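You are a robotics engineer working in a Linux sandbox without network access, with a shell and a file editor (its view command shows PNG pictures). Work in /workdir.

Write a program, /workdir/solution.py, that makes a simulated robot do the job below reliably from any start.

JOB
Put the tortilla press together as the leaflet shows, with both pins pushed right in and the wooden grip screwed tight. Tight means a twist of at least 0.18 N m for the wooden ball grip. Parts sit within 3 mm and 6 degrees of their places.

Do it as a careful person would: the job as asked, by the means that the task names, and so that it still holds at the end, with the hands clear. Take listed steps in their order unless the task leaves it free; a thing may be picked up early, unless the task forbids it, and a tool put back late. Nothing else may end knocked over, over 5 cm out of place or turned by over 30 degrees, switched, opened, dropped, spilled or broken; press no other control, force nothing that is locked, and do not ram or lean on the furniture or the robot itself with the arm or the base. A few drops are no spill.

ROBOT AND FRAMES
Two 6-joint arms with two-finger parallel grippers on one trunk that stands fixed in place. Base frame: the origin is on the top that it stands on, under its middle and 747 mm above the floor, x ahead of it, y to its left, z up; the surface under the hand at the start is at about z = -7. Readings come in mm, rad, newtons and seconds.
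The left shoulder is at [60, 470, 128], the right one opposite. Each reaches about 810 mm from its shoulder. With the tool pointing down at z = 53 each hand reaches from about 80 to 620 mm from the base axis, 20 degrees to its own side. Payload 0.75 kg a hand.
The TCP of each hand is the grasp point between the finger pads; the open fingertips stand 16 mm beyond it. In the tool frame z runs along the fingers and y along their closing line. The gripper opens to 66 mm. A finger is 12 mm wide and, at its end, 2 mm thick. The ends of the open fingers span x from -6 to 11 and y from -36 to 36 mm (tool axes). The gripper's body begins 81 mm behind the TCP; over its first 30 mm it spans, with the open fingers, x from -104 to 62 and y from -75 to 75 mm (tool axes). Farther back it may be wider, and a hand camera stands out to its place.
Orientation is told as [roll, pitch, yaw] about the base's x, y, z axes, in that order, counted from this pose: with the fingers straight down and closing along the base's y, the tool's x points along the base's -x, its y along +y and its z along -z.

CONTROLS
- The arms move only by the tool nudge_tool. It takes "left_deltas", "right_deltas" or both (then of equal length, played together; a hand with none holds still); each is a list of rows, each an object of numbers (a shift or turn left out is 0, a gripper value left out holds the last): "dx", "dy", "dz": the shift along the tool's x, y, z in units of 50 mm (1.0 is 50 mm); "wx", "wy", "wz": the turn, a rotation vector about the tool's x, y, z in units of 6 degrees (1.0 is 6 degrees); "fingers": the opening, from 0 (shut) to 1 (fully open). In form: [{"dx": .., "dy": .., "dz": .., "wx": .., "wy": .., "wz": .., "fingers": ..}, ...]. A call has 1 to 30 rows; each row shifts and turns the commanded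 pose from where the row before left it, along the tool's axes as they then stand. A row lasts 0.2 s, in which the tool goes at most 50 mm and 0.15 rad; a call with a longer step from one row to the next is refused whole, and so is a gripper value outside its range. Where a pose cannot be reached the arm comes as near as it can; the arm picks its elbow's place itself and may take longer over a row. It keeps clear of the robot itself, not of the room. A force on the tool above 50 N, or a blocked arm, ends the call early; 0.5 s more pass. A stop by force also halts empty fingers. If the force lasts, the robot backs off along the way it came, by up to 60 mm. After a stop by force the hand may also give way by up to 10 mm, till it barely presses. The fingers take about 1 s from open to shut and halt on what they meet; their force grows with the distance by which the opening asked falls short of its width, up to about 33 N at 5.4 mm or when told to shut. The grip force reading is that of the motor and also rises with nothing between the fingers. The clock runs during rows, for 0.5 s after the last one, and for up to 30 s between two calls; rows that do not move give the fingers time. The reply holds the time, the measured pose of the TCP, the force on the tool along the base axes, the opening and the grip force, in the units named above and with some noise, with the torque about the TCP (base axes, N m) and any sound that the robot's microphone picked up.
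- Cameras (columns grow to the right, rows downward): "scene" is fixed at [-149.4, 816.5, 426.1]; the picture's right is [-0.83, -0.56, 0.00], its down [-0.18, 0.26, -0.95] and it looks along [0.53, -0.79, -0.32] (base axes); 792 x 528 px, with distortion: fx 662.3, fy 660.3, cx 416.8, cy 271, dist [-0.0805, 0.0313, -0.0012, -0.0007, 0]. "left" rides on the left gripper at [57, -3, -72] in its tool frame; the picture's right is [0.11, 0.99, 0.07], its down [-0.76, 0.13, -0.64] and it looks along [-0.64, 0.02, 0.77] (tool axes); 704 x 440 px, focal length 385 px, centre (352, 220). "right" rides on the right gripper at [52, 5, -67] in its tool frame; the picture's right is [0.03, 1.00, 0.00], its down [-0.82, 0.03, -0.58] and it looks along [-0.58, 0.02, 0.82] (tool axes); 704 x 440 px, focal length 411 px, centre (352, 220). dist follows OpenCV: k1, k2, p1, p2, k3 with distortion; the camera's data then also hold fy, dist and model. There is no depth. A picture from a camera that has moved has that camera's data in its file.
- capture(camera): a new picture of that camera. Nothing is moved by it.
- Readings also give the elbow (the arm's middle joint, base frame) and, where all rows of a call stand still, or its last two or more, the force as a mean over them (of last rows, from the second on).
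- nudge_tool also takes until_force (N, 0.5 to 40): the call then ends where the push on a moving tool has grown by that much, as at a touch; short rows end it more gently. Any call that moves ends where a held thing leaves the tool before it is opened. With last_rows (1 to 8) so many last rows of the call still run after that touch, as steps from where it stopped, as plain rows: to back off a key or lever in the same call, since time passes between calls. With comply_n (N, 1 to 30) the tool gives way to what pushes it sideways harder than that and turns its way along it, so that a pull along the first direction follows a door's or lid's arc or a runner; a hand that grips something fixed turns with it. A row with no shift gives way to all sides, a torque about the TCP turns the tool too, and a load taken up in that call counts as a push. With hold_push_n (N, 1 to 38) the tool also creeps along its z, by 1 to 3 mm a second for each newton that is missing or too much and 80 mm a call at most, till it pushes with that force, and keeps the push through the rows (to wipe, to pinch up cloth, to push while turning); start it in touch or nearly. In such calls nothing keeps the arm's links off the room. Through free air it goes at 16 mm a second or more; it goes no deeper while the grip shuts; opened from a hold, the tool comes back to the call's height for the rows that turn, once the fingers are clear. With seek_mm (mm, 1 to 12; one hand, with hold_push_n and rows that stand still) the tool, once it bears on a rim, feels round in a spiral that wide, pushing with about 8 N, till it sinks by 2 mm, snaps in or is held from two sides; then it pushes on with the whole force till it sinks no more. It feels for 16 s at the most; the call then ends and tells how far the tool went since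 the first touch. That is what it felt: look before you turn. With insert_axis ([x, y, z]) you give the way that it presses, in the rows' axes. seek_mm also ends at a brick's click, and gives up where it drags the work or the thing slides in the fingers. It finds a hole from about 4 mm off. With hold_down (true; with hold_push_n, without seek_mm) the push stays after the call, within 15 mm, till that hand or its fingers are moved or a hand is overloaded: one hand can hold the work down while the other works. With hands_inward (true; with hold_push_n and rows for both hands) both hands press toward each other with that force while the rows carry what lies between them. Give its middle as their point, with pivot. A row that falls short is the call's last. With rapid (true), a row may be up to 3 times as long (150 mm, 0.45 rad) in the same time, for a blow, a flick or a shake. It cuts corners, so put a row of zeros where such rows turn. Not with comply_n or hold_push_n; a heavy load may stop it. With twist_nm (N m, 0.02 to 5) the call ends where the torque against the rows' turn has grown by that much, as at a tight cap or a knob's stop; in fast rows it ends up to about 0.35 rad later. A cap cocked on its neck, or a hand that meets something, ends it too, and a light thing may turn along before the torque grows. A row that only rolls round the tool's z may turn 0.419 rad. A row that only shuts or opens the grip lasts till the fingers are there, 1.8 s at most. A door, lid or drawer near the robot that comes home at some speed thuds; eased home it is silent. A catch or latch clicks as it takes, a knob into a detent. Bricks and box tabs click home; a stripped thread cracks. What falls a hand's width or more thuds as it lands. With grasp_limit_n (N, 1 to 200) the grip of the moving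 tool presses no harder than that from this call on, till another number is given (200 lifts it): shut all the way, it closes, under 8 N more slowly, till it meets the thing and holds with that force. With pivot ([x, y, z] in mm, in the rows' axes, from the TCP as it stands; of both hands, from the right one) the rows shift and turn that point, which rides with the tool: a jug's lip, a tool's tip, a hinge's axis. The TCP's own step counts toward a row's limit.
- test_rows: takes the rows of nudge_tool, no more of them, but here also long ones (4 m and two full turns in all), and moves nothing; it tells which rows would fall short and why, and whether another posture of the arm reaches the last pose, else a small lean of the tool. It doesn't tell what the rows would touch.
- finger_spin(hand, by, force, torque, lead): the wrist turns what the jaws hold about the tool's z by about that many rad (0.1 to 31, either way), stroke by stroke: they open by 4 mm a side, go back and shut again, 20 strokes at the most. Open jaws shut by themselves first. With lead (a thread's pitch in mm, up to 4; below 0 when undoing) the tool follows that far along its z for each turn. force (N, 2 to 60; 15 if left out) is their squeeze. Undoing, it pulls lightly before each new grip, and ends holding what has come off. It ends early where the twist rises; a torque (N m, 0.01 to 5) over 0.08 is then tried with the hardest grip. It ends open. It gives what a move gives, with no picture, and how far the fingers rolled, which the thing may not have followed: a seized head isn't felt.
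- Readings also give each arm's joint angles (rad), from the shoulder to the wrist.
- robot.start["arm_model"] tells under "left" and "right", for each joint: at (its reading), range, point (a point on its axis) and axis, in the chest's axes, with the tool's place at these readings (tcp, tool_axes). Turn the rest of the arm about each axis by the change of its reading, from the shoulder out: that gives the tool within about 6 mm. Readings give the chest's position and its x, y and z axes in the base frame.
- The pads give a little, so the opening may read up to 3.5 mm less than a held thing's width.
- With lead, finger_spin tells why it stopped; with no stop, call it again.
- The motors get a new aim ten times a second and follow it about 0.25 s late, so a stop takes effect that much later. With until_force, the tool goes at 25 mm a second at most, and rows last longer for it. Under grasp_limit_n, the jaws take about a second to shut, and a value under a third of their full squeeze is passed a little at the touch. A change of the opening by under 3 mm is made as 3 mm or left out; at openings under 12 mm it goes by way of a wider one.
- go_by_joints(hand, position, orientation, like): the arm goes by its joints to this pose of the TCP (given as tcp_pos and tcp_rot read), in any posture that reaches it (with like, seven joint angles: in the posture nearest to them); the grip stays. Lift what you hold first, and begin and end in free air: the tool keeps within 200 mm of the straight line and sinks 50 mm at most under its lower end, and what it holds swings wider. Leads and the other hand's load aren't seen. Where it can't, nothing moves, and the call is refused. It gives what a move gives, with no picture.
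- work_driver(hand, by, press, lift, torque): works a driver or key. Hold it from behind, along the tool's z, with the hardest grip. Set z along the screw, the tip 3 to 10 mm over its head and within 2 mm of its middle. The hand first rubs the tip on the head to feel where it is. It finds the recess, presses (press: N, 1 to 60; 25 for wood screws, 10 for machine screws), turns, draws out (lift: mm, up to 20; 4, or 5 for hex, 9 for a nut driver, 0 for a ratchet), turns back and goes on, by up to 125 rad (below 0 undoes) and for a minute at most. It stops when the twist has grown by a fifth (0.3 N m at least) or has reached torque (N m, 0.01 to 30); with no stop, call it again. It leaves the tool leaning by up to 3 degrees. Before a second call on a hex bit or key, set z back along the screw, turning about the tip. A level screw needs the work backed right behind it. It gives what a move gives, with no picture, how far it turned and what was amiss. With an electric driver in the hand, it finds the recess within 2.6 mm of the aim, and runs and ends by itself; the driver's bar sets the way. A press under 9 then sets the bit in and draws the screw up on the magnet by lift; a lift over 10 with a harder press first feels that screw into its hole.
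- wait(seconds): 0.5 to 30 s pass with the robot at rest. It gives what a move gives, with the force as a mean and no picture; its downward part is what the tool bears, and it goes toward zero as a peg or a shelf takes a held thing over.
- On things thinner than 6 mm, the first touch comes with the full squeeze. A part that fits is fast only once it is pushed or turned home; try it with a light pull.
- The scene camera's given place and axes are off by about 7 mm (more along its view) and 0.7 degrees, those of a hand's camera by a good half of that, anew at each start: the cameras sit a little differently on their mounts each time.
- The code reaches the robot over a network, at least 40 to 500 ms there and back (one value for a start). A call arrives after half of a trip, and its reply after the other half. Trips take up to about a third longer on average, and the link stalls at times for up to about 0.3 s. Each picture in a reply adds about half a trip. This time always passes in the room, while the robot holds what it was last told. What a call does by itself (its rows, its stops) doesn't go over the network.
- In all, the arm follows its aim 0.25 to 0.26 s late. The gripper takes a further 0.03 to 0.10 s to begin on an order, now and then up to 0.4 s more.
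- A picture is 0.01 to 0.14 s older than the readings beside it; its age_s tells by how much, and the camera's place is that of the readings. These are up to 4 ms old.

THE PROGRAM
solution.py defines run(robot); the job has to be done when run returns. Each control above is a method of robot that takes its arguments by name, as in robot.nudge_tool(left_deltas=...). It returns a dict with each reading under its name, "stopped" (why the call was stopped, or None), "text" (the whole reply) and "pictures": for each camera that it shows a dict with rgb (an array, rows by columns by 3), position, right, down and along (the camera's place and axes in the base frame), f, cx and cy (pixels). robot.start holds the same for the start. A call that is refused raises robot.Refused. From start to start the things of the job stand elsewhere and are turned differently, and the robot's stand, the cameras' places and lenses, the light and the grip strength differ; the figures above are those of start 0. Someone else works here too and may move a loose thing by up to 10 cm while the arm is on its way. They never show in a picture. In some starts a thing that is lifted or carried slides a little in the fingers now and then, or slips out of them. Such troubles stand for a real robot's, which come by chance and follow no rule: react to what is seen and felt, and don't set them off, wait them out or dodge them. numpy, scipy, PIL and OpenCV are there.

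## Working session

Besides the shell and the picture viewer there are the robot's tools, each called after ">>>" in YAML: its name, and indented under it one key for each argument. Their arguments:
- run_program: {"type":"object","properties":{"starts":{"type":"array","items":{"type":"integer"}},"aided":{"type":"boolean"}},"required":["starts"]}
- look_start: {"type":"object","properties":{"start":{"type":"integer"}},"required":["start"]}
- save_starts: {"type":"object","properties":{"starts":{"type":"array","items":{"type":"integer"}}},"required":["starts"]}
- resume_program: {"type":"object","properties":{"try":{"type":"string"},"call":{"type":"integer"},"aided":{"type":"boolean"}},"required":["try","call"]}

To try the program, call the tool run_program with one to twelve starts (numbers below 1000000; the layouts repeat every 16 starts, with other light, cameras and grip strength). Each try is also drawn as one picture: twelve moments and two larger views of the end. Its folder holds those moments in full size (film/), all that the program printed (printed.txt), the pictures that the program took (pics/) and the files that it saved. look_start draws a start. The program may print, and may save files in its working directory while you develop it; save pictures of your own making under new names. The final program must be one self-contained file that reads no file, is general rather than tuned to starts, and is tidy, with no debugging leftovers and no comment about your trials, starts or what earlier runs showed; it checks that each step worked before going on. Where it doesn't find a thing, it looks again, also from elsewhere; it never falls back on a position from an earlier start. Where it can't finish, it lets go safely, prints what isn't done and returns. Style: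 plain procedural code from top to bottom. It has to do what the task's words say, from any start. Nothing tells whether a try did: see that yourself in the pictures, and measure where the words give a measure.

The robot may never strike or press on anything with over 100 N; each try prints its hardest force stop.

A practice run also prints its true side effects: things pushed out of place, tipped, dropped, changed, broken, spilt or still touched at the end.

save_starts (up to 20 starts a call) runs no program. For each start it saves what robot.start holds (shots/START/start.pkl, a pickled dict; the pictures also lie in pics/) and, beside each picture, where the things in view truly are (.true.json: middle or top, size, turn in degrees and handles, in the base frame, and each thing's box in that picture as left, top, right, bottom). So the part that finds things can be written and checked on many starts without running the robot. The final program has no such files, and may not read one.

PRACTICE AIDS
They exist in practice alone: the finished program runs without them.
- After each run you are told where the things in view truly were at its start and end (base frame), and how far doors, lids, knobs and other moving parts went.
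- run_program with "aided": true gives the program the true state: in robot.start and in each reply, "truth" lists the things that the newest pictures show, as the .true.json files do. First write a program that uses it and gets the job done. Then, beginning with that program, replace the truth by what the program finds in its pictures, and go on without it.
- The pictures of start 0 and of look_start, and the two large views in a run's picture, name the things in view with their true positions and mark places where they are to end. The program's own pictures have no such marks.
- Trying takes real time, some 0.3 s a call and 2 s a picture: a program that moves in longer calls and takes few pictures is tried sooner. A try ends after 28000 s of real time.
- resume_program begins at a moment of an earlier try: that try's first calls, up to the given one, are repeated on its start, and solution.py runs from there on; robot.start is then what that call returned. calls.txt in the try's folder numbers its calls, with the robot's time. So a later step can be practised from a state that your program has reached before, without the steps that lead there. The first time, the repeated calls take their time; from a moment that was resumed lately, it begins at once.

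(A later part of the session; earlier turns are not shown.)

>>> run_program:
  starts: [48,49,50,53,55,56,57,58,59,60,62,63]
  aided: true

```text
start 48: the program ran to its end; ended at 1058 s after 531 calls; force stops 0; side effects: none; picture: runs/039_start48/film.png
truly, at the start (base frame, mm): tortilla press base middle [298.0, -46.0, 34.0], turned -80.0 degrees; press top plate middle [251.0, 152.0, 15.0], turned 121.0 degrees; hinge pin middle [330.0, -316.0, 17.0], turned -80.0 degrees; press lever middle [335.0, -199.0, 22.0], turned 102.0 degrees; hinge pin middle [422.0, -388.0, 11.0], turned -157.0 degrees; wooden ball grip middle [351.0, 331.0, 20.0], turned -158.0 degrees; window sash middle [690.0, 624.0, 568.0], turned to 0.0 degrees (shut 0.0, open 80.0)
truly, at the end (base frame, mm): tortilla press base middle [254.0, 31.0, 34.0], turned -108.0 degrees; press top plate middle [267.0, 27.0, 34.0], turned -109.0 degrees; hinge pin middle [159.0, 52.0, 56.0], turned -108.0 degrees; press lever middle [259.0, 30.0, 59.0], turned -109.0 degrees; hinge pin middle [342.0, -9.0, 31.0], turned -109.0 degrees; wooden ball grip middle [353.0, -2.0, 79.0], turned -44.0 degrees; green drying board middle [310.0, -39.0, 5.0], turned -80.0 degrees; tortilla press leaflet middle [567.0, 38.0, 125.0], turned -80.0 degrees
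truly, parts that move: window sash turns from 0 (shut) to 80 (open) degrees: 0 at the start, 0 to 0 on the way, 0 at the end
The tortilla press is put together.

start 49: the program ran to its end; ended at 1284 s after 629 calls; force stops 0; side effects: none; picture: runs/039_start49/film.png
truly, at the start (base frame, mm): tortilla press base middle [342.0, 61.0, 35.0], turned -89.0 degrees; press top plate middle [329.0, 295.0, 16.0], turned -134.0 degrees; hinge pin middle [370.0, -180.0, 12.0], turned -102.0 degrees; press lever middle [360.0, -86.0, 22.0], turned -88.0 degrees; hinge pin middle [476.0, -208.0, 12.0], turned -14.0 degrees; wooden ball grip middle [470.0, 315.0, 21.0], turned 127.0 degrees; green drying board middle [352.0, 77.0, 6.0], turned -88.0 degrees; tortilla press leaflet middle [622.0, 91.0, 126.0], turned -88.0 degrees
truly, at the end (base frame, mm): tortilla press base middle [327.0, 83.0, 35.0], turned -100.0 degrees; press top plate middle [340.0, 81.0, 35.0], turned -100.0 degrees; press lever middle [331.0, 83.0, 60.0], turned -100.0 degrees; hinge pin middle [228.0, 90.0, 57.0], turned -100.0 degrees; wooden ball grip middle [429.0, 66.0, 80.0], turned -40.0 degrees; green drying board middle [361.0, 82.0, 6.0], turned -87.0 degrees; tortilla press leaflet middle [622.0, 91.0, 126.0], turned -88.0 degrees
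Setback: the plate has slipped from the fingers.
Setback: the first pin is no longer where it was.
The tortilla press is put together.

start 50: the program did not end by itself; ended at 31 s after 18 calls; force stops 0; side effects: none; picture: runs/039_start50/film.png
truly, at the start (base frame, mm): tortilla press base middle [255.0, 41.0, 40.0], turned -100.0 degrees; press top plate middle [318.0, 270.0, 21.0], turned 157.0 degrees; hinge pin middle [173.0, -305.0, 17.0], turned 46.0 degrees; press lever middle [256.0, -132.0, 26.0], turned -62.0 degrees; hinge pin middle [313.0, -302.0, 17.0], turned -2.0 degrees; wooden ball grip middle [414.0, 377.0, 26.0], turned -169.0 degrees; green drying board middle [264.0, 45.0, 11.0], turned -101.0 degrees; tortilla press leaflet middle [525.0, -15.0, 131.0], turned -102.0 degrees
truly, at the end (base frame, mm): tortilla press base middle [255.0, 41.0, 40.0], turned -100.0 degrees; press top plate middle [318.0, 270.0, 21.0], turned 157.0 degrees; hinge pin middle [173.0, -305.0, 17.0], turned 46.0 degrees; press lever middle [256.0, -132.0, 26.0], turned -62.0 degrees; hinge pin middle [313.0, -302.0, 17.0], turned -2.0 degrees; wooden ball grip middle [414.0, 377.0, 26.0], turned -169.0 degrees; green drying board middle [264.0, 45.0, 11.0], turned -101.0 degrees; tortilla press leaflet middle [525.0, -15.0, 131.0], turned -102.0 degrees

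start 53: the program ran to its end; ended at 1733 s after 1008 calls; force stops 2, the hardest at 59 N; side effects: none; picture: runs/039_start53/film.png
truly, at the start (base frame, mm): tortilla press base middle [249.0, -53.0, 37.0], turned -72.0 degrees; press top plate middle [214.0, 124.0, 19.0], turned -81.0 degrees; hinge pin middle [279.0, -336.0, 15.0], turned 0.0 degrees; press lever middle [307.0, -218.0, 25.0], turned 109.0 degrees; hinge pin middle [413.0, -384.0, 15.0], turned 49.0 degrees; wooden ball grip middle [205.0, 316.0, 24.0], turned 22.0 degrees; window sash middle [610.0, 599.0, 572.0], turned to 0.0 degrees (shut 0.0, open 80.0)
truly, at the end (base frame, mm): tortilla press base middle [208.0, 54.0, 37.0], turned -94.0 degrees; press top plate middle [221.0, 53.0, 38.0], turned -95.0 degrees; hinge pin middle [112.0, 52.0, 59.0], turned -95.0 degrees; press lever middle [214.0, 54.0, 63.0], turned -94.0 degrees; hinge pin middle [302.0, 37.0, 35.0], turned -95.0 degrees; wooden ball grip middle [310.0, 47.0, 82.0], turned -177.0 degrees; green drying board middle [265.0, -24.0, 9.0], turned -76.0 degrees
truly, parts that move: window sash turns from 0 (shut) to 80 (open) degrees: 0 at the start, 0 to 0 on the way, 0 at the end
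Setback: the first pin doesn't find its hole.
Setback: the second pin doesn't go through its hinge.
Setback: the lever has slipped from the fingers.
Setback: the fingers have missed the plate.
Setback: the fingers have missed the plate.
Setback: the fingers have missed the plate.
Setback: the fingers have missed the plate.
The tortilla press is put together.

start 55: the program ran to its end; ended at 1388 s after 647 calls; force stops 0; side effects: none; picture: runs/039_start55/film.png
truly, at the start (base frame, mm): tortilla press base middle [314.0, -23.0, 38.0], turned -80.0 degrees; press top plate middle [271.0, 190.0, 17.0], turned -125.0 degrees; hinge pin middle [389.0, -361.0, 13.0], turned 44.0 degrees; press lever middle [407.0, -179.0, 24.0], turned 119.0 degrees; hinge pin middle [467.0, -354.0, 13.0], turned 98.0 degrees; wooden ball grip middle [264.0, 422.0, 15.0], turned -179.0 degrees; green drying board middle [319.0, -28.0, 6.0], turned -77.0 degrees; tortilla press leaflet middle [578.0, 58.0, 127.0], turned -76.0 degrees
truly, at the end (base frame, mm): tortilla press base middle [290.0, 21.0, 38.0], turned -117.0 degrees; press top plate middle [303.0, 14.0, 39.0], turned -116.0 degrees; hinge pin middle [191.0, 58.0, 62.0], turned -118.0 degrees; press lever middle [296.0, 19.0, 66.0], turned -117.0 degrees; hinge pin middle [379.0, -37.0, 35.0], turned -116.0 degrees; wooden ball grip middle [391.0, -29.0, 87.0], turned 171.0 degrees; green drying board middle [318.0, -26.0, 6.0], turned -77.0 degrees; tortilla press leaflet middle [578.0, 58.0, 127.0], turned -76.0 degrees
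Setback: the grip is no longer where it was.
Setback: the grip is no longer where it was.
Setback: the grip is no longer where it was.
The tortilla press is put together.

start 56: the program ran to its end; ended at 1376 s after 604 calls; force stops 0; side effects: none; picture: runs/039_start56/film.png
truly, at the start (base frame, mm): tortilla press base middle [327.0, 37.0, 34.0], turned -104.0 degrees; press top plate middle [355.0, 254.0, 15.0], turned 113.0 degrees; hinge pin middle [262.0, -190.0, 12.0], turned 39.0 degrees; press lever middle [339.0, -144.0, 22.0], turned -96.0 degrees; hinge pin middle [386.0, -318.0, 12.0], turned -153.0 degrees; wooden ball grip middle [410.0, 366.0, 21.0], turned -96.0 degrees; green drying board middle [333.0, 22.0, 6.0], turned -93.0 degrees; tortilla press leaflet middle [602.0, 109.0, 126.0], turned -91.0 degrees
truly, at the end (base frame, mm): tortilla press base middle [284.0, 43.0, 34.0], turned -95.0 degrees; press top plate middle [297.0, 43.0, 35.0], turned -96.0 degrees; hinge pin middle [188.0, 42.0, 56.0], turned -95.0 degrees; press lever middle [290.0, 42.0, 59.0], turned -95.0 degrees; hinge pin middle [378.0, 24.0, 31.0], turned -96.0 degrees; wooden ball grip middle [386.0, 33.0, 79.0], turned 60.0 degrees; green drying board middle [332.0, 28.0, 6.0], turned -93.0 degrees; tortilla press leaflet middle [602.0, 109.0, 126.0], turned -91.0 degrees
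Setback: the second pin is no longer where it was.
The tortilla press is put together.

start 57: the program did not end by itself; ended at 55 s after 23 calls; force stops 0; side effects: none; picture: runs/039_start57/film.png
truly, at the start (base frame, mm): tortilla press base middle [274.0, -59.0, 40.0], turned -93.0 degrees; press top plate middle [243.0, 132.0, 21.0], turned -118.0 degrees; hinge pin middle [341.0, -282.0, 18.0], turned -8.0 degrees; press lever middle [319.0, -216.0, 28.0], turned 103.0 degrees; hinge pin middle [391.0, -363.0, 18.0], turned 20.0 degrees; wooden ball grip middle [147.0, 276.0, 27.0], turned 23.0 degrees
truly, at the end (base frame, mm): tortilla press base middle [274.0, -59.0, 40.0], turned -93.0 degrees; press top plate middle [243.0, 132.0, 21.0], turned -118.0 degrees; hinge pin middle [341.0, -282.0, 18.0], turned -8.0 degrees; press lever middle [319.0, -216.0, 28.0], turned 103.0 degrees; hinge pin middle [391.0, -363.0, 18.0], turned 20.0 degrees; wooden ball grip middle [147.0, 276.0, 27.0], turned 23.0 degrees; green drying board middle [276.0, -60.0, 12.0], turned -78.0 degrees; tortilla press leaflet middle [537.0, 8.0, 132.0], turned -78.0 degrees

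start 58: the program ran to its end; ended at 1052 s after 548 calls; force stops 0; side effects: none; picture: runs/039_start58/film.png
truly, at the start (base frame, mm): tortilla press base middle [338.0, 78.0, 42.0], turned -89.0 degrees; press top plate middle [343.0, 280.0, 23.0], turned -152.0 degrees; hinge pin middle [333.0, -266.0, 19.0], turned 94.0 degrees; press lever middle [358.0, -130.0, 27.0], turned -99.0 degrees; hinge pin middle [397.0, -254.0, 19.0], turned 84.0 degrees; wooden ball grip middle [443.0, 403.0, 28.0], turned -9.0 degrees; green drying board middle [345.0, 62.0, 12.0], turned -93.0 degrees; tortilla press leaflet middle [612.0, 60.0, 132.0], turned -92.0 degrees
truly, at the end (base frame, mm): tortilla press base middle [302.0, 39.0, 42.0], turned -83.0 degrees; press top plate middle [316.0, 41.0, 43.0], turned -83.0 degrees; hinge pin middle [203.0, 16.0, 66.0], turned -83.0 degrees; press lever middle [308.0, 41.0, 69.0], turned -83.0 degrees; wooden ball grip middle [411.0, 55.0, 90.0], turned 4.0 degrees; green drying board middle [344.0, 61.0, 12.0], turned -93.0 degrees
Setback: the first pin isn't right in.
The tortilla press is put together.

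start 59: the program ran to its end; ended at 1106 s after 543 calls; force stops 0; side effects: none; picture: runs/039_start59/film.png
truly, at the start (base frame, mm): tortilla press base middle [288.0, -23.0, 35.0], turned 66.0 degrees; press top plate middle [302.0, 226.0, 15.0], turned 69.0 degrees; hinge pin middle [228.0, -222.0, 12.0], turned -110.0 degrees; press lever middle [244.0, -141.0, 22.0], turned -106.0 degrees; hinge pin middle [300.0, -315.0, 12.0], turned 117.0 degrees; wooden ball grip middle [442.0, 427.0, 12.0], turned 9.0 degrees
truly, at the end (base frame, mm): tortilla press base middle [254.0, 50.0, 35.0], turned -111.0 degrees; press top plate middle [268.0, 46.0, 36.0], turned -112.0 degrees; hinge pin middle [154.0, 77.0, 59.0], turned -111.0 degrees; press lever middle [260.0, 48.0, 63.0], turned -111.0 degrees; hinge pin middle [346.0, 1.0, 32.0], turned -112.0 degrees; wooden ball grip middle [358.0, 10.0, 84.0], turned 16.0 degrees; green drying board middle [271.0, 12.0, 5.0], turned -99.0 degrees; tortilla press leaflet middle [546.0, -30.0, 125.0], turned -102.0 degrees
The tortilla press is put together.

start 60: the program ran to its end; ended at 908 s after 477 calls; force stops 0; side effects: none; picture: runs/039_start60/film.png
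truly, at the start (base frame, mm): tortilla press base middle [275.0, -2.0, 39.0], turned 5.0 degrees; press top plate middle [355.0, 244.0, 19.0], turned -6.0 degrees; hinge pin middle [288.0, -336.0, 15.0], turned -176.0 degrees; press lever middle [412.0, -130.0, 19.0], turned -8.0 degrees; hinge pin middle [344.0, -275.0, 16.0], turned 23.0 degrees; wooden ball grip middle [293.0, 379.0, 25.0], turned -1.0 degrees
truly, at the end (base frame, mm): tortilla press base middle [241.0, 45.0, 39.0], turned -107.0 degrees; press top plate middle [255.0, 41.0, 40.0], turned -108.0 degrees; hinge pin middle [142.0, 65.0, 62.0], turned -107.0 degrees; press lever middle [247.0, 45.0, 65.0], turned -107.0 degrees; hinge pin middle [334.0, 4.0, 36.0], turned -107.0 degrees; wooden ball grip middle [345.0, 15.0, 86.0], turned -7.0 degrees; green drying board middle [284.0, 35.0, 9.0], turned -96.0 degrees
The tortilla press is put together.

start 62: the program did not end by itself; ended at 20 s after 14 calls; force stops 0; side effects: none; picture: runs/039_start62/film.png
truly, at the start (base frame, mm): tortilla press base middle [316.0, -7.0, 34.0], turned -104.0 degrees; press top plate middle [406.0, 203.0, 14.0], turned 43.0 degrees; hinge pin middle [298.0, -248.0, 10.0], turned 18.0 degrees; press lever middle [348.0, -127.0, 21.0], turned -97.0 degrees; hinge pin middle [372.0, -312.0, 10.0], turned 133.0 degrees; wooden ball grip middle [461.0, 506.0, 10.0], turned -125.0 degrees; green drying board middle [335.0, 38.0, 4.0], turned -95.0 degrees; tortilla press leaflet middle [605.0, 39.0, 124.0], turned -97.0 degrees
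truly, at the end (base frame, mm): tortilla press base middle [316.0, -7.0, 34.0], turned -104.0 degrees; press top plate middle [406.0, 203.0, 14.0], turned 43.0 degrees; hinge pin middle [298.0, -248.0, 10.0], turned 18.0 degrees; press lever middle [348.0, -127.0, 21.0], turned -97.0 degrees; hinge pin middle [372.0, -312.0, 10.0], turned 133.0 degrees; wooden ball grip middle [461.0, 506.0, 10.0], turned -125.0 degrees; green drying board middle [335.0, 38.0, 4.0], turned -95.0 degrees

start 63: the program ran to its end; ended at 1070 s after 546 calls; force stops 0; side effects: none; picture: runs/039_start63/film.png
truly, at the start (base frame, mm): tortilla press base middle [248.0, -79.0, 34.0], turned -61.0 degrees; press top plate middle [242.0, 160.0, 15.0], turned 116.0 degrees; hinge pin middle [335.0, -366.0, 12.0], turned -136.0 degrees; press lever middle [289.0, -224.0, 20.0], turned -90.0 degrees; hinge pin middle [420.0, -307.0, 12.0], turned -25.0 degrees; green drying board middle [272.0, -77.0, 6.0], turned -80.0 degrees; tortilla press leaflet middle [539.0, -40.0, 127.0], turned -79.0 degrees
truly, at the end (base frame, mm): tortilla press base middle [210.0, 6.0, 34.0], turned -105.0 degrees; press top plate middle [223.0, 3.0, 34.0], turned -105.0 degrees; hinge pin middle [117.0, 20.0, 55.0], turned -104.0 degrees; press lever middle [216.0, 6.0, 58.0], turned -104.0 degrees; hinge pin middle [298.0, -28.0, 31.0], turned -105.0 degrees; wooden ball grip middle [308.0, -17.0, 77.0], turned -148.0 degrees; green drying board middle [271.0, -76.0, 6.0], turned -80.0 degrees; tortilla press leaflet middle [539.0, -40.0, 127.0], turned -79.0 degrees
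Setback: the first pin isn't right in.
The tortilla press is put together.
```

```bash
cd /workdir; ls; ls runs | tail -20; for s in 50 57 62; do echo == $s; ls runs/039_start$s; cat runs/039_start$s/printed.txt | tail; tail -5 runs/039_start$s/calls.txt | cut -c1-250; done
```

```text
dev
old
pics
runs
shots
solution.py
start0
034_start47
035_start51
035_start52
035_start54
035_start61
036_start52
037_start54
038_start54
039_start48
039_start49
039_start50
039_start53
039_start55
039_start56
039_start57
039_start58
039_start59
039_start60
039_start62
039_start63
== 50
calls.txt
film
film.png
pics
printed.txt
solution.py
14 21.3 s nudge_tool
15 26.0 s nudge_tool
16 26.5 s capture
17 30.6 s nudge_tool
18 31.0 s capture
== 57
calls.txt
film
film.png
pics
printed.txt
solution.py
19 46.4 s nudge_tool
20 50.9 s nudge_tool
21 51.0 s capture
22 54.5 s nudge_tool
23 54.6 s capture
== 62
calls.txt
film
film.png
pics
printed.txt
solution.py
10 14.8 s nudge_tool
11 14.9 s capture
12 16.5 s nudge_tool
13 16.6 s capture
14 19.9 s nudge_tool
```

```bash
cd /workdir/dev; wc -l p[0-9]_*.py wrap.py; cat wrap.py; cat build.py
```

```text
  565 p1_core.py
  154 p2_find.py
  228 p3_move.py
   76 p4_look.py
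  294 p5_take.py
  157 p6_slide.py
  122 p7_pins.py
   97 p8_grip.py
   88 p9_run.py
   69 wrap.py
 1850 total


# ================================================================ development wrapper
import pickle as _pk, copy as _cp, traceback as _tb, time as _tm, base64 as _b64, zlib as _zl
np.set_printoptions(precision=1, suppress=True, linewidth=200)
_LOG = []
_N = [0]
def _state():
    return _cp.deepcopy({k: v for k, v in W.items() if k not in ("robot", "reply", "shots")})
class _Spy:
    def __init__(s, r): s.r = r; s.start = r.start; s.Refused = r.Refused; s.truth = r.start.get("truth")
    def __getattr__(s, name):
        def call(**kw):
            r = getattr(s.r, name)(**kw); _N[0] += 1
            d = {k: v for k, v in r.items() if k != "pictures"}
            d.update(call=name, kw=kw, n=_N[0])
            if r.get("truth"): s.truth = r["truth"]
            if name == "capture":
                p = dict(r["pictures"][kw["camera"]]); p["rgb"] = cv2.imencode(".jpg", p["rgb"], [cv2.IMWRITE_JPEG_QUALITY, 98, cv2.IMWRITE_JPEG_SAMPLING_FACTOR, cv2.IMWRITE_JPEG_SAMPLING_FACTOR_444])[1]
                d.update(picture=p, state=_state(), reply={k: v for k, v in W["reply"].items() if k != "pictures"}, fits=[])
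            else:
                ex = [l for l in r["text"].split("\n") if not l.startswith(("left_", "right_", "chest", "t:")) and "allow a turn" not in l and "mean" not in l and not l.startswith("stops so far")]
                if ex: note("!", " | ".join(ex)[:300])
            _LOG.append(d); return r
        return call
_snap, _see = snap, see
def snap(hand):
    s = _snap(hand); s["log"] = _LOG[-1]; return s
def see(shot, name, *a, **k):
    if __import__("sys")._getframe(1).f_code.co_name == "try_pose": return _see(shot, name, *a, **k)
    before = _state(); res = []; global fit; f0 = fit
    def f1(*a, **k): res.append(f0(*a, **k)); return res[-1]
    fit = f1
    try: ok = _see(shot, name, *a, **k)
    finally: fit = f0
    shot["log"]["fits"].append(dict(name=name, q=res[-1][0], ok=ok, before=before, est=_cp.deepcopy(res[-1][1]), parent=dict(W["parent"])))
    if not ok: note("not seen", shot["log"]["n"], name, res[-1][0])
    return ok
_TXT = []
def note(*a): _TXT.append("[%d] " % _N[0] + " ".join(("%.2f" % x if isinstance(x, float) else str(x)) for x in a))
def mark(tag):
    _LOG.append(dict(call="mark", tag=tag, n=_N[0], state=_state())); note("==", tag, "t=%.0f" % W["reply"]["t"])
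def restore(robot, blob):
    W.update(_pk.loads(_zl.decompress(_b64.b64decode(blob)))); W["robot"] = robot; W["reply"] = robot.start; W["shots"] = []
_TN = {"base": "tortilla press base", "plate": "press top plate", "lever": "press lever", "grip": "wooden ball grip", "first pin": "hinge pin", "second pin": "hinge pin"}
_TC = {"base": (0, 0, 31.2), "plate": (0, 13.5, 12.3), "lever": (0, 102.7, 3.7), "grip": (0, 0, 17.8), "first pin": (22.4, 0, 0), "second pin": (22.4, 0, 0)}
def truth(name):
    c = [t for t in (W["robot"].truth or []) if t["name"] == _TN[name]]
    if name in W["est"]: c.sort(key=lambda t: length(t["centre"] - spot(name, _TC[name])))
    return c[0] if c else None
def cheat(name):
    c = [t for t in W["robot"].start["truth"] if t["name"] == _TN[name]]
    if not c: return
    t = c[-1 if name == "second pin" else 0]
    T = pose(t["centre"], (t["yaw"] + (180 if name in PINS else 0)) * DEG * Z) @ turn((np.pi if name == "grip" and t["tilt"] > 90 else 0) * X) @ pose(-np.array(_TC[name]) * size())
    flat = name in ("base", "plate")
    assume(name, T, (8, 8, 5), (0.002, 0.002, 0.05) if flat else (0.05, 0.1, 0.05))
def tell(*names):
    for n in names:
        t = truth(n); T = where(n)
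        print("   ", n, "est", spot(n, _TC[n]), "yaw %.1f" % (heading(T[:3, 0]) / DEG), "true", t and (t["centre"], t["yaw"], t["tilt"]))
_run = globals().get("run")
def run(robot):
    spy = _Spy(robot); t0 = _tm.process_time()
    _LOG.append(dict(call="start", n=0, start={k: (v if k != "pictures" else {c: {a: b for a, b in p.items() if a != "rgb"} for c, p in v.items()}) for k, v in robot.start.items()}))
    try: (globals().get("trial") or _run)(spy)
    except Exception: print(_tb.format_exc()[-1500:])
    finally:
        mark("end"); note("cpu %.0f s" % (_tm.process_time() - t0)); open("notes.txt", "w").write("\n".join(_TXT) + "\n"); _pk.dump(_LOG, open("log.pkl", "wb"))
# build.py [final | trial.py [run_dir mark]] -> solution.py
import sys,glob,pickle,base64,zlib
s='\n\n'.join(open(f).read() for f in sorted(glob.glob('/workdir/dev/p[0-9]_*.py')))
import re
if sys.argv[1:]==['final']: s=re.sub(r'(?m)^ *(note|mark)\(.*\n','',s)
else:
    s+=open('/workdir/dev/wrap.py').read()
    open('/workdir/dev/lib.py','w').write(s)
    if len(sys.argv)>2:
        m=[d for d in pickle.load(open(glob.glob('/workdir/runs/'+sys.argv[2]+'*')[0]+'/log.pkl','rb')) if d['call']=='mark' and sys.argv[3] in (d['tag'],str(d['n']))][-1]
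        s+='\nBLOB=%r\n_N[0]=%d\n'%(base64.b64encode(zlib.compress(pickle.dumps(m['state']))),m['n']);print('resume at call',m['n'])
    if len(sys.argv)>1: s+=open(sys.argv[1]).read()
open('/workdir/solution.py','w').write(s);compile(s,'s','exec')
```

```bash
cd /workdir/dev; cat p1_core.py
```

```text
"""Puts the tortilla press together: top plate, pin, lever, pin, ball grip.

Edge models of the parts are fitted to the pictures of the hand cameras. One Kalman filter
holds the poses of the parts, their size and the errors of both arms and cameras.
Lengths are in mm and angles in rad; a pose is a 4 x 4 matrix in the robot's base frame.
"""
from itertools import product
from operator import itemgetter

import cv2
import numpy as np
from scipy.ndimage import maximum_filter
from scipy.spatial import ConvexHull
from scipy.spatial.transform import Rotation

X, Y, Z = np.eye(3)
ZERO = np.zeros(3)
DEG = np.pi / 180
HANDS = ("left", "right")
OTHER = {"left": "right", "right": "left"}
SIDE = {"left": 1, "right": -1}
PINS = ("first pin", "second pin")
PARTS = ("base", "plate", "lever", "grip") + PINS
STEPS = ("plate", "first pin", "lever", "second pin", "grip")
OWNER = {"base": "right", "plate": "left", "lever": "right", "grip": "left",
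         "first pin": "right", "second pin": "right"}
ATTEMPTS = 12

W = {}  # all that the program knows at the moment; filled by begin()


class Setback(Exception):
    """A step hasn't worked, and has to be begun anew."""


# ---------------------------------------------------------------- poses

def unit(v):
    return v / (np.linalg.norm(v, axis=-1, keepdims=True) + 1e-12)


def length(v):
    return float(np.linalg.norm(v))


def wrap(angle):
    return (angle + np.pi) % (2 * np.pi) - np.pi


def heading(v):
    return np.arctan2(v[1], v[0])


def pose(shift=ZERO, rotation=ZERO):
    T = np.eye(4)
    T[:3, :3] = cv2.Rodrigues(np.array(rotation, float))[0]
    T[:3, 3] = shift
    return T


def turn(rotation):
    return pose(ZERO, rotation)


def inv(T):
    return np.linalg.inv(T)


def apply(T, points):
    return np.asarray(points) @ T[:3, :3].T + T[:3, 3]


def rotation_of(T):
    return Rotation.from_matrix(T[:3, :3]).as_rotvec()


def raised(T, height):
    return pose(height * Z) @ T


# ---------------------------------------------------------------- shapes of the parts
# A solid is (edges, planes). An edge row holds a point, its tangent, and for the contour of a
# round body its signed radius and taper. A plane row holds an outward normal and an offset.

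def spread(a, b, gap):
    count = max(2, round(abs(b - a) / gap))
    return a + (b - a) * (np.arange(count) + 0.5) / count


def line(a, b, gap):
    a, b = np.array(a, float), np.array(b, float)
    return np.array([[*(a + t * (b - a)), *unit(b - a), 0, 0]
                     for t in spread(0, 1, gap / length(b - a))])


def box(low, high, gap=3.0):
    low, high = np.array(low, float), np.array(high, float)
    corners = [np.where([i & 1, i & 2, i & 4], high, low) for i in range(8)]
    edges = [line(corners[i], corners[i | bit], gap)
             for i in range(8) for bit in (1, 2, 4) if not i & bit]
    return np.vstack(edges), np.vstack([np.c_[np.eye(3), high], np.c_[-np.eye(3), -low]])


def ring(axis, centre, radius, gap=2.0):
    angles = spread(0, 2 * np.pi, gap / radius)[:, None]
    out = np.cos(angles) * np.roll(axis, 1) + np.sin(angles) * np.roll(axis, 2)
    return np.c_[centre + radius * out, np.cross(axis, out), 0 * out[:, :2]], np.zeros((0, 4))


def cone(axis, centre, ends, radii, gap=2.0, rims=(0, 1)):
    centre = np.array(centre, float)
    taper = (radii[1] - radii[0]) / (ends[1] - ends[0])
    edges = [ring(axis, centre + axis * ends[i], radii[i], gap)[0] for i in rims]
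    edges += [[[*(centre + axis * t), *axis, side * (radii[0] + taper * (t - ends[0])), taper]]
              for t in spread(*ends, gap) for side in (1, -1)]
    facets = 48 if radii[0] > 30 else 16
    normals = ring(axis, ZERO, 1.0, 2 * np.pi / facets)[0][:, :3] - taper * axis
    offsets = normals @ (centre + axis * ends[0]) + radii[0] * np.cos(np.pi / facets)
    lids = [[*axis, centre @ axis + ends[1]], [*-axis, -centre @ axis - ends[0]]]
    return np.vstack(edges), np.vstack([np.c_[normals, offsets] / np.hypot(1, taper), lids])


def shape(*solids):
    return {"edges": np.vstack([edges for edges, _ in solids]),
            "hulls": [planes for _, planes in solids if len(planes)]}


# The base's y runs from its tall ears to its low ears; the pins go in from its +x side.
LOW_HINGE = np.array([0, 97.2, 28.6])
TALL_HINGE = np.array([0, -97.3, 53.6])
EAR_FACE = 23.1
KNUCKLE = np.array([0, 97.3, 8.9])
BAR_MIDDLE = np.array([0, 102.7, -2.15])
STUD_TOP = np.array([0, 201.9, 16.0])
PIN_TIP = np.array([54.1, 0, 0])
PIN_SHOULDER = 9.1
BOSS_TOP = 5.3
EYE = {"plate": KNUCKLE, "lever": ZERO}
HINGE = {"plate": LOW_HINGE, "lever": TALL_HINGE, "first pin": LOW_HINGE, "second pin": TALL_HINGE}


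def base_shape():
    solids = [cone(Z, ZERO, (11.5, 18.7), (81, 81), 5),
              box((-22.8, 70, 10.2), (22.8, 111.8, 17.6)),
              box((-22.8, -111.8, 10.2), (22.8, -70, 17.6)),
              box((-14, 107.2, 16), (14, 111.3, 28.3)),
              box((-9.2, -111.4, 16), (9.2, -107.5, 53.2))]
    for hinge, inner in ((LOW_HINGE, 13.5), (TALL_HINGE, 8.7)):
        for a, b in ((inner, EAR_FACE), (-EAR_FACE, -inner)):
            edges, planes = cone(X, hinge, (a, b), (8.75, 8.75))
            solids.append((edges[edges[:, 2] > hinge[2] - 0.01], planes))
            edges, planes = box((a, hinge[1] - 8.75, 16), (b, hinge[1] + 8.75, hinge[2]), 2.5)
            solids.append((edges[edges[:, 5] > 0.5], planes))
        solids += [ring(X, hinge + x * X, 4.25, 1.2) for x in (EAR_FACE, inner)]
        solids.append(cone(X, hinge, (-25.3, -EAR_FACE), (7.1, 7.1), rims=(0,)))
    return shape(*solids)


PIN_SHAPE = shape(cone(X, ZERO, (-9.1, -7.6), (7.6, 8.88), 1.5, rims=(0,)),
                  cone(X, ZERO, (-7.6, PIN_SHOULDER), (8.88, 8.88), 1.5, rims=(1,)),
                  cone(X, ZERO, (PIN_SHOULDER, 50.5), (3.05, 3.05), rims=()),
                  cone(X, ZERO, (50.5, PIN_TIP[0]), (3.05, 1.1), 1.2, rims=(1,)))
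SHAPES = {
    "base": base_shape(),
    "plate": shape(cone(Z, ZERO, (0, 4.2), (79, 79), 5, rims=(1,)),
                   cone(Z, ZERO, (4.2, 6.8), (79, 76.4), 5, rims=(1,)),
                   box((-5.6, -65.7, 6.8), (5.6, 71.1, 24.2), 4),
                   box((-12, 67.6, 3.8), (12, 92, 14.2)),
                   cone(X, KNUCKLE, (-12.2, 12.2), (8.7, 8.7)),
                   ring(X, KNUCKLE + 12.2 * X, 4.1, 1.5), ring(X, KNUCKLE - 12.2 * X, 4.1, 1.5)),
    "lever": shape(box((-6.6, 5, -8.6), (6.6, 193, 4.3), 5),
                   cone(X, ZERO, (-7.6, 7.6), (8.7, 8.7)),
                   ring(X, 7.6 * X, 4.1, 1.5), ring(X, -7.6 * X, 4.1, 1.5),
                   cone(Z, STUD_TOP * Y, (-8.8, BOSS_TOP), (12.2, 12.2)),
                   cone(Z, STUD_TOP * Y, (BOSS_TOP, STUD_TOP[2]), (2.6, 2.6), 1.5)),
    "grip": shape(cone(Z, ZERO, (0, 13.8), (10.2, 10.2), rims=(0,)),
                  cone(Z, ZERO, (13.8, 17.2), (12.2, 15.7), rims=(1,)),
                  cone(Z, ZERO, (17.2, 31), (15.7, 15.7), rims=()),
                  cone(Z, ZERO, (31, 34.6), (15.7, 13))),
    "first pin": PIN_SHAPE,
    "second pin": PIN_SHAPE,
}

# One finger in the tool's axes, with y counted outward from its pad.
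FINGER_EDGES = np.vstack([line((-2.6, 0.3, 13), (-14.7, 3.6, -21.7), 1.5),
                          line((-0.6, 0, 16.3), (5.7, 0, 16.5), 0.7),
                          line((9.3, 2.7, 13.3), (15, 15, -15.3), 1.3)])
FINGER_BODIES = (np.array([(-1.4, 0, 16.3), (6.5, 0, 16.5), (7, 1.5, 16), (-26, 6.6, -54),
                           (16.4, 17.8, -22), (16.4, 4, -22), (16, 24, -30), (-26, 34, -54)]),
                 np.array([(16, 6, -30), (16, 24, -30), (10, 32, -40), (-10, 44, -54),
                           (-24, 8, -54), (18, 26, -50), (18, 7, -50)]))
HAND_BODY = box((-104, -75, -130), (62, 75, -81), 25)


def both_fingers(points, opening):
    return [(points + opening / 2 * Y) * [1, side, 1] for side in (1, -1)]


def outline(edges, eye):
    """The points and tangents of the edges, with the contours as they appear from eye."""
    points, tangents = edges[:, :3].copy(), edges[:, 3:6].copy()
    real = np.ones(len(edges), bool)
    i = np.flatnonzero(edges[:, 6])
    axis, radius, taper = tangents[i], edges[i, 6:7], edges[i, 7:8]
    along = ((eye - points[i]) * axis).sum(1, keepdims=True)
    across = eye - points[i] - along * axis
    cos = (abs(radius) + taper * along) / (np.linalg.norm(across, axis=1, keepdims=True) + 1e-9)
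    real[i] = abs(cos[:, 0]) < 0.98
    cos, across = cos.clip(-1, 1), unit(across)
    out = cos * across + np.sign(radius) * np.sqrt(1 - cos ** 2) * np.cross(axis, across)
    points[i] += abs(radius) * out
    tangents[i] = axis + taper * out
    return points[real], tangents[real]


def hidden(hulls, eye, points, grow=-0.15):
    """Which points lie in or behind one of the convex hulls."""
    result = np.zeros(len(points), bool)
    for planes in hulls:
        rate = (points - eye) @ planes[:, :3].T
        rate[abs(rate) < 1e-9] = 1e-9
        t = (planes[:, 3] + grow - planes[:, :3] @ eye) / rate
        enter = np.where(rate < 0, t, 0).max(1, initial=0)
        result |= enter < np.where(rate > 0, t, 1).min(1, initial=1)
    return result


# ---------------------------------------------------------------- the arms

SHOULDER = {hand: np.array([60, 470 * SIDE[hand], 128.0]) for hand in HANDS}
UPPER_ARM = np.array([59.55, 0, 300])
FOREARM = 300.0
HAND_LENGTH = 199.8
JOINT_LOW = np.array([-2.0, -0.8, 0.55, -2.9, 0.25, -2.95])
JOINT_HIGH = np.array([2.0, 1.17, 2.9, 2.9, 2.12, 2.95])
JOINT_SAG = np.array([0, 0.012, 0, 0, 0, 0])
JOINT_LAG = np.array([0.005, 0.0125, 0.0075, 0.004, 0.005, 0.006])


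def chain(hand, q):
    """The tool's pose at these joint angles, and each joint's twist about the origin."""
    waist = turn(q[0] * Z)
    upper = waist @ turn(q[1] * Y)
    fore = upper @ pose(UPPER_ARM, q[2] * Y) @ turn(q[3] * Z)
    wrist = fore @ pose(FOREARM * Z, q[4] * Y)
    joints = ((waist, 2), (upper, 1), (upper @ pose(UPPER_ARM), 1), (fore, 2), (wrist, 1), (wrist, 2))
    points = np.array([T[:3, 3] for T, _ in joints]) + SHOULDER[hand]
    axes = np.array([T[:3, i] for T, i in joints])
    tool = pose(SHOULDER[hand]) @ wrist @ pose(HAND_LENGTH * Z, q[5] * Z)
    return tool, np.c_[np.cross(points, axes), axes].T


def solve_arm(hand, tool):
    """The joint angles for this pose; out of reach they leave the elbow straight."""
    wrist = apply(tool, -HAND_LENGTH * Z) - SHOULDER[hand]
    upper, crook = length(UPPER_ARM), np.arctan2(UPPER_ARM[0], UPPER_ARM[2])
    cos = (wrist @ wrist - upper ** 2 - FOREARM ** 2) / (2 * upper * FOREARM)
    bend = np.arccos(np.clip(cos, -1, 1))
    lean = (np.arctan2(length(wrist[:2]), wrist[2]) - crook
            - np.arctan2(FOREARM * np.sin(bend), upper + FOREARM * np.cos(bend)))
    M = (turn(heading(wrist) * Z) @ turn((lean + bend + crook) * Y)).T @ tool
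    return np.array([heading(wrist), lean, bend + crook, np.arctan2(M[1, 2], M[0, 2]),
                     np.arccos(np.clip(M[2, 2], -1, 1)), np.arctan2(M[2, 1], -M[2, 0])])


def joints_for(hand, goal):
    """The joint readings at which the tool truly is at goal."""
    est = W["est"]
    return solve_arm(hand, inv(est[hand + " foot"]) @ goal @ inv(est[hand])) - est[hand + " joints"]


def joint_margin(hand, *goals):
    q = np.array([joints_for(hand, goal) for goal in goals])
    return min((q - JOINT_LOW).min(), (JOINT_HIGH - q).min())


# ---------------------------------------------------------------- the filter

NODES = [hand + end for hand in HANDS for end in (" foot", " joints", "", " camera")] + list(PARTS)
SLOT = {name: slice(6 * i, 6 * i + 6) for i, name in enumerate(NODES)}
STATES = 6 * len(NODES) + 1  # the last one is the size of the parts
WANDER = np.array([1.0, 1.0, 1.0, 0.004, 0.004, 0.004])  # what the joint offsets don't explain


def size():
    return W["est"]["size"]


def place(name, est, joints):
    """The pose of a node, and how each of the filter's states would twist it."""
    if name in HANDS:
        foot, basis = place(name + " foot", est, joints)
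        tool, basis[:, SLOT[name + " joints"]] = chain(name, joints[name] + est[name + " joints"])
        T = foot @ tool
    elif W["parent"].get(name):
        T, basis = place(W["parent"][name], est, joints)
    else:
        T, basis = np.eye(4), np.zeros((6, STATES))
    T = T @ est[name]
    R = T[:3, :3]
    basis[:, SLOT[name]] = np.block([[R, np.cross(T[:3, 3], R.T).T], [0 * R, R]])
    return T, basis


def where(name):
    return place(name, W["est"], W["joints"])[0]


def spot(name, point):
    """Where a point of a part's model is."""
    return apply(where(name), size() * np.array(point))


def corrected(est, change):
    new = {"size": est["size"] * (1 + change[-1])}
    for name in est.keys() - {"size"}:
        step = change[SLOT[name]]
        new[name] = est[name] + step if est[name].ndim == 1 else est[name] @ pose(step[:3], step[3:])
    return new


def loosen(name, shift, rotation):
    """Makes a pose less certain, along and about its own axes."""
    W["cov"][SLOT[name], SLOT[name]] += np.diag(np.r_[shift + ZERO, rotation + ZERO] ** 2)


def assume(name, value, shift, rotation, parent=None):
    W["est"][name], W["parent"][name] = value, parent
    W["cov"][SLOT[name], :] = W["cov"][:, SLOT[name]] = 0
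    loosen(name, shift, rotation)


def attach(name, parent):
    """From now on the part rides with parent; with None it lies still."""
    T, before = place(name, W["est"], W["joints"])
    W["est"][name], W["parent"][name] = (inv(where(parent)) @ T if parent else T), parent
    after = place(name, W["est"], W["joints"])[1]
    change = np.eye(STATES)
    change[SLOT[name]] += np.linalg.solve(after[:, SLOT[name]], before - after)
    W["cov"] = change @ W["cov"] @ change.T


def weigh(jacobian, misfit, weight):
    """The change of the states, and their covariance, after these measurements."""
    cov = np.linalg.solve(np.eye(STATES) + W["cov"] @ (jacobian.T * weight) @ jacobian, W["cov"])
    return cov @ (jacobian.T @ (weight * misfit)), (cov + cov.T) / 2


def read(reply):
    """Takes in the readings of a reply."""
    W["reply"] = reply
    for hand in HANDS:
        tool = pose(reply[hand + "_tcp_pos"],
                    Rotation.from_euler("xyz", reply[hand + "_tcp_rot"]).as_rotvec())
        q = solve_arm(hand, tool @ turn(np.pi * Y))
        keep = np.exp(-length(q - W["joints"].get(hand, q)) / 0.7 - 0.01)
        W["joints"] = {**W["joints"], hand: q}
        W["est"][hand] = pose(keep * W["est"][hand][:3, 3], keep * rotation_of(W["est"][hand]))
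        W["cov"][SLOT[hand], :] *= keep
        W["cov"][:, SLOT[hand]] *= keep
        loosen(hand, *np.split(WANDER * np.sqrt(1 - keep ** 2), 2))
    return reply


def opening(hand):
    return W["reply"][hand + "_opening"]


def begin(robot):
    W.update(robot=robot, est={"size": 1.03}, parent={}, joints={}, colours={}, held={}, fitted=set(),
             cov=np.zeros((STATES, STATES)), rounds=0, lead={hand: -JOINT_SAG for hand in HANDS})
    W["cov"][-1, -1] = 0.04 ** 2
    for hand in HANDS:
        assume(hand + " foot", np.eye(4), 5, 0.003)
        assume(hand + " joints", np.array([0, 0, 0, 0, 0.02, 0]), 0.012, (0.035, 0.035, 0.045))
        assume(hand, np.eye(4), WANDER[:3], WANDER[3:])
    read(robot.start)
    W["aim"] = dict(W["joints"])
    for hand in HANDS:
        picture = robot.start["pictures"][hand]
        axes = np.array([picture["right"], picture["down"], picture["along"]]).T
        mount = inv(chain(hand, W["joints"][hand])[0]) @ pose(picture["position"], rotation_of(axes))
        assume(hand + " camera", mount, (2.5, 2.5, 5), 0.005, hand)


# ---------------------------------------------------------------- seeing

CONTRASTS = np.array([[1 / 3, 1 / 3, 1 / 3], [-3, 3, 0], [0, 2, -2]], np.float32)
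BINS = 8


def project(shot, camera, points):
    local = (points - camera[:3, 3]) @ camera[:3, :3]
    return local[..., :2] / np.maximum(local[..., 2:], 1) * shot["f"] + shot["centre"]


def sample(image, pixels):
    return cv2.remap(image, pixels.astype(np.float32), None, cv2.INTER_LINEAR)


def snap(hand):
    """A new picture of a hand's camera, with its edges worked out."""
    picture = W["robot"].capture(camera=hand)["pictures"][hand]
    shot = {"hand": hand, "joints": W["joints"], "opening": {h: opening(h) for h in HANDS},
            "f": picture["f"], "centre": np.array([picture["cx"], picture["cy"]]) - 0.5,
            "rgb": cv2.GaussianBlur(np.float32(picture["rgb"]), (0, 0), 0.8), "maps": {}}
    level = 32 * (cv2.GaussianBlur(shot["rgb"], (0, 0), 5) + 14)
    gx = cv2.transform(cv2.Scharr(shot["rgb"], cv2.CV_32F, 1, 0) / level, CONTRASTS)
    gy = cv2.transform(cv2.Scharr(shot["rgb"], cv2.CV_32F, 0, 1) / level, CONTRASTS)
    xx, xy, yy = (np.einsum("ijk,ijk->ij", a, b) for a, b in ((gx, gx), (gx, gy), (gy, gy)))
    clutter = cv2.GaussianBlur(np.sqrt(xx + yy), (0, 0), 4) ** 2
    shot["tensor"] = np.dstack([xx, xy, yy, clutter])
    fingers = np.zeros(xx.shape, np.uint8)
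    for body in FINGER_BODIES:
        for points in both_fingers(body, opening(hand)):
            pixels = project(shot, W["est"][hand + " camera"], points)
            cv2.fillConvexPoly(fingers, cv2.convexHull(np.int32(pixels.round())), 1)
    shot["free"] = np.float32(1 - cv2.dilate(fingers, np.ones((9, 9), np.uint8)))
    logs = np.log(cv2.GaussianBlur(shot["rgb"], (0, 0), 1) + 8)
    shot["tint"] = logs[..., ::2] - logs[..., 1:2]
    return shot


def edge_strength(tensor, nx, ny):
    """The gradient's energy along a normal, and how much like a sharp edge that is (0 to 1)."""
    energy = (tensor[..., 0] * nx * nx + 2 * tensor[..., 1] * nx * ny + tensor[..., 2] * ny * ny).clip(0)
    share = energy / (tensor[..., 0] + tensor[..., 2] + 1e-7)
    return energy, share ** 4 * energy / (energy + tensor[..., 3] + 0.012 ** 2)


def edge_maps(shot, reach, masked):
    """For each direction, how near each pixel is to an edge of that direction."""
    if (reach, masked) not in shot["maps"]:
        if "plain" not in shot["maps"]:
            shot["maps"]["plain"] = [edge_strength(shot["tensor"], float(np.cos(a)), float(np.sin(a)))[1] ** 2
                                     for a in np.arange(BINS) * np.pi / BINS]
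        kernel = np.ones((2 * reach - 1, 2 * reach - 1), np.uint8)
        maps = [cv2.dilate(m * shot["free"] if masked else m, kernel) for m in shot["maps"]["plain"]]
        shot["maps"][reach, masked] = np.array([np.pad(cv2.GaussianBlur(m, (0, 0), 0.7 * reach), 1)
                                                for m in maps])
    return shot["maps"][reach, masked]


def edge_score(maps, pixels, normals):
    """How well each set of pixels lies on edges with these normals."""
    bins = np.rint(np.arctan2(normals[..., 1], normals[..., 0]) * BINS / np.pi).astype(int) % BINS
    columns = (pixels[..., 0] + 1.5).clip(0, maps.shape[2] - 1).astype(int)
    rows = (pixels[..., 1] + 1.5).clip(0, maps.shape[1] - 1).astype(int)
    return maps[bins, rows, columns].mean(-1)


def behind(name, T, eye, points):
    """Which of the points a part with that pose hides from eye."""
    return hidden(SHAPES[name]["hulls"], apply(inv(T), eye) / size(), apply(inv(T), points) / size())


def in_sight(shot, name, est):
    """The edge points of a part that nothing hides, and their tangents, in its own axes."""
    hand, scale = shot["hand"], est["size"]
    if name == hand:
        return (np.vstack(both_fingers(FINGER_EDGES[:, :3], shot["opening"][hand])),
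                np.vstack(both_fingers(FINGER_EDGES[:, 3:6], 0)))
    camera = place(hand + " camera", est, shot["joints"])[0]
    T, eye = place(name, est, shot["joints"])[0], camera[:3, 3]
    points, tangents = outline(SHAPES[name]["edges"], apply(inv(T), eye) / scale)
    world = apply(T, points * scale)
    pixels = project(shot, camera, world)
    seen = np.flatnonzero((sample(shot["free"], pixels[None])[0] > 0.5)
                          & (abs(pixels - shot["centre"]) < shot["centre"] - 3).all(1))
    for other in PARTS:
        if other in est:
            seen = seen[~behind(other, place(other, est, shot["joints"])[0], eye, world[seen])]
    back = inv(place(OTHER[hand], est, shot["joints"])[0])
    hulls = [ConvexHull(finger).equations * [1, 1, 1, -1] for body in FINGER_BODIES
             for finger in both_fingers(body, shot["opening"][OTHER[hand]])]
    seen = seen[~hidden(hulls, apply(back, eye), apply(back, world[seen]), 1.0)]
    return points[seen], tangents[seen]


def predict(shot, name, est, points, tangents):
    """The pixels of these edge points, their normals, and how the states would move the pixels."""
    camera, camera_basis = place(shot["hand"] + " camera", est, shot["joints"])
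    T, basis = place(name, est, shot["joints"])
    world = apply(T, points * (est["size"] if name in PARTS else 1))
    pixels = project(shot, camera, world)
    along = unit(project(shot, camera, world + 0.01 * tangents @ T[:3, :3].T) - pixels)
    depth = (world - camera[:3, 3]) @ camera[:3, 2]
    slope = ((shot["f"] * camera[:3, :2].T - (pixels - shot["centre"])[..., None] * camera[:3, 2])
             / depth[:, None, None])
    motion = np.concatenate([slope, np.cross(world[:, None], slope)], 2) @ (basis - camera_basis)
    if name in PARTS:
        motion[..., -1] = (slope * (world - T[:3, 3])[:, None]).sum(2)
    return pixels, along[:, ::-1] * [1, -1], motion


def nearest_edges(shot, pixels, normals, blur):
    """How far along each normal the likeliest edge lies, how sure that is, and how strong."""
    steps = np.arange(-3 * blur - 1, 3 * blur + 1.1, 0.5)
    tensor = sample(shot["tensor"], pixels[:, None] + steps[:, None] * normals[:, None])
    energy, strength = edge_strength(tensor, normals[:, :1], normals[:, 1:])
    slope = cv2.GaussianBlur(np.sqrt(energy), (5, 1), 1.0)
    before, here, after = slope[:, :-2], slope[:, 1:-1], slope[:, 2:]
    peak = (here > before) & (here >= after)
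    offsets = steps[1:-1] + 0.25 * peak * (before - after) / np.minimum(before - 2 * here + after, -1e-9)
    odds = peak * strength[:, 1:-1] ** 2 * np.exp(-0.5 * (offsets / blur) ** 2)
    best = np.arange(len(pixels)), odds.argmax(1)
    return offsets[best], odds[best] / (odds.sum(1) + 0.15), odds[best]


def likely_changes(shot, name, points, tangents, limit):
    """Searches what the filter deems possible, within about limit pixels, for changes that put
    the model on edges."""
    skip = max(1, len(points) // 130)
    pixels, normals, motion = predict(shot, name, W["est"], points[::skip], tangents[::skip])
    values, vectors = np.linalg.eigh(W["cov"])
    root = vectors * np.sqrt(values.clip(0))
    modes, sizes, directions = np.linalg.svd(motion.reshape(-1, STATES) @ root, full_matrices=False)
    modes, sizes = np.float32(modes[:, :7] * sizes[:7]), sizes[:7] / np.sqrt(len(pixels)) + 1e-6
    if sizes[0] < 1.5:
        return [np.zeros(STATES)]
    random = np.random.default_rng(0)
    kept, width = np.zeros((1, 7)), np.where(sizes > 1.5, np.minimum(1.3, limit / sizes), 0.3)
    for reach in [r for r in (8, 4) if min(sizes[0], limit) > 1.5 * r] + [2, 2, 1]:
        tried = np.repeat(kept, 3000 // len(kept), 0)
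        tried = np.vstack([kept, tried + width * random.standard_normal(tried.shape)])
        moved = np.float32(pixels) + (np.float32(tried) @ modes.T).reshape(len(tried), -1, 2)
        score = edge_score(edge_maps(shot, reach, name in PARTS), moved, normals)
        kept = tried[np.argsort(0.002 * (tried ** 2).sum(1) - score)[:60]]
        width = np.minimum(0.7, 0.6 * reach / sizes)
    return [root @ directions[:7].T @ kept[0]] + ([np.zeros(STATES)] if sizes[0] < 8 else [])


def fit(shot, name, limit=40):
    """Fits a part to a picture. Gives the quality (0 to 1), the new estimates and covariance."""
    best = 0.0, W["est"], W["cov"]
    edges = in_sight(shot, name, W["est"])
    if len(edges[0]) < (50 if name == "base" else 15):
        return best
    for change in likely_changes(shot, name, *edges, limit):
        for step, blur in enumerate((2.5, 2.0, 1.5, 1.5, 1.2, 1.2)):
            est = corrected(W["est"], change)
            if step % 3 == 0:
                edges = in_sight(shot, name, est)
            if len(edges[0]) < 15:
                break
            pixels, normals, motion = predict(shot, name, est, *edges)
            offsets, sure, strength = nearest_edges(shot, pixels, normals, blur)
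            jacobian = np.einsum("ij,ijk->ik", normals, motion)
            weight = sure / blur ** 2 * min(0.6, 90 / len(sure))
            change, cov = weigh(jacobian, offsets + jacobian @ change, weight)
        else:
            if strength.mean() > best[0]:
                best = float(strength.mean()), corrected(W["est"], change), cov
    return best


GOOD_FIT = 0.18


def see(shot, name, limit=40):
    """Updates the filter if the part shows in the picture about where it is thought to be."""
    quality, est, cov = fit(shot, name, limit)
    if quality > GOOD_FIT:
        W["est"], W["cov"] = est, cov
    return quality > GOOD_FIT
```

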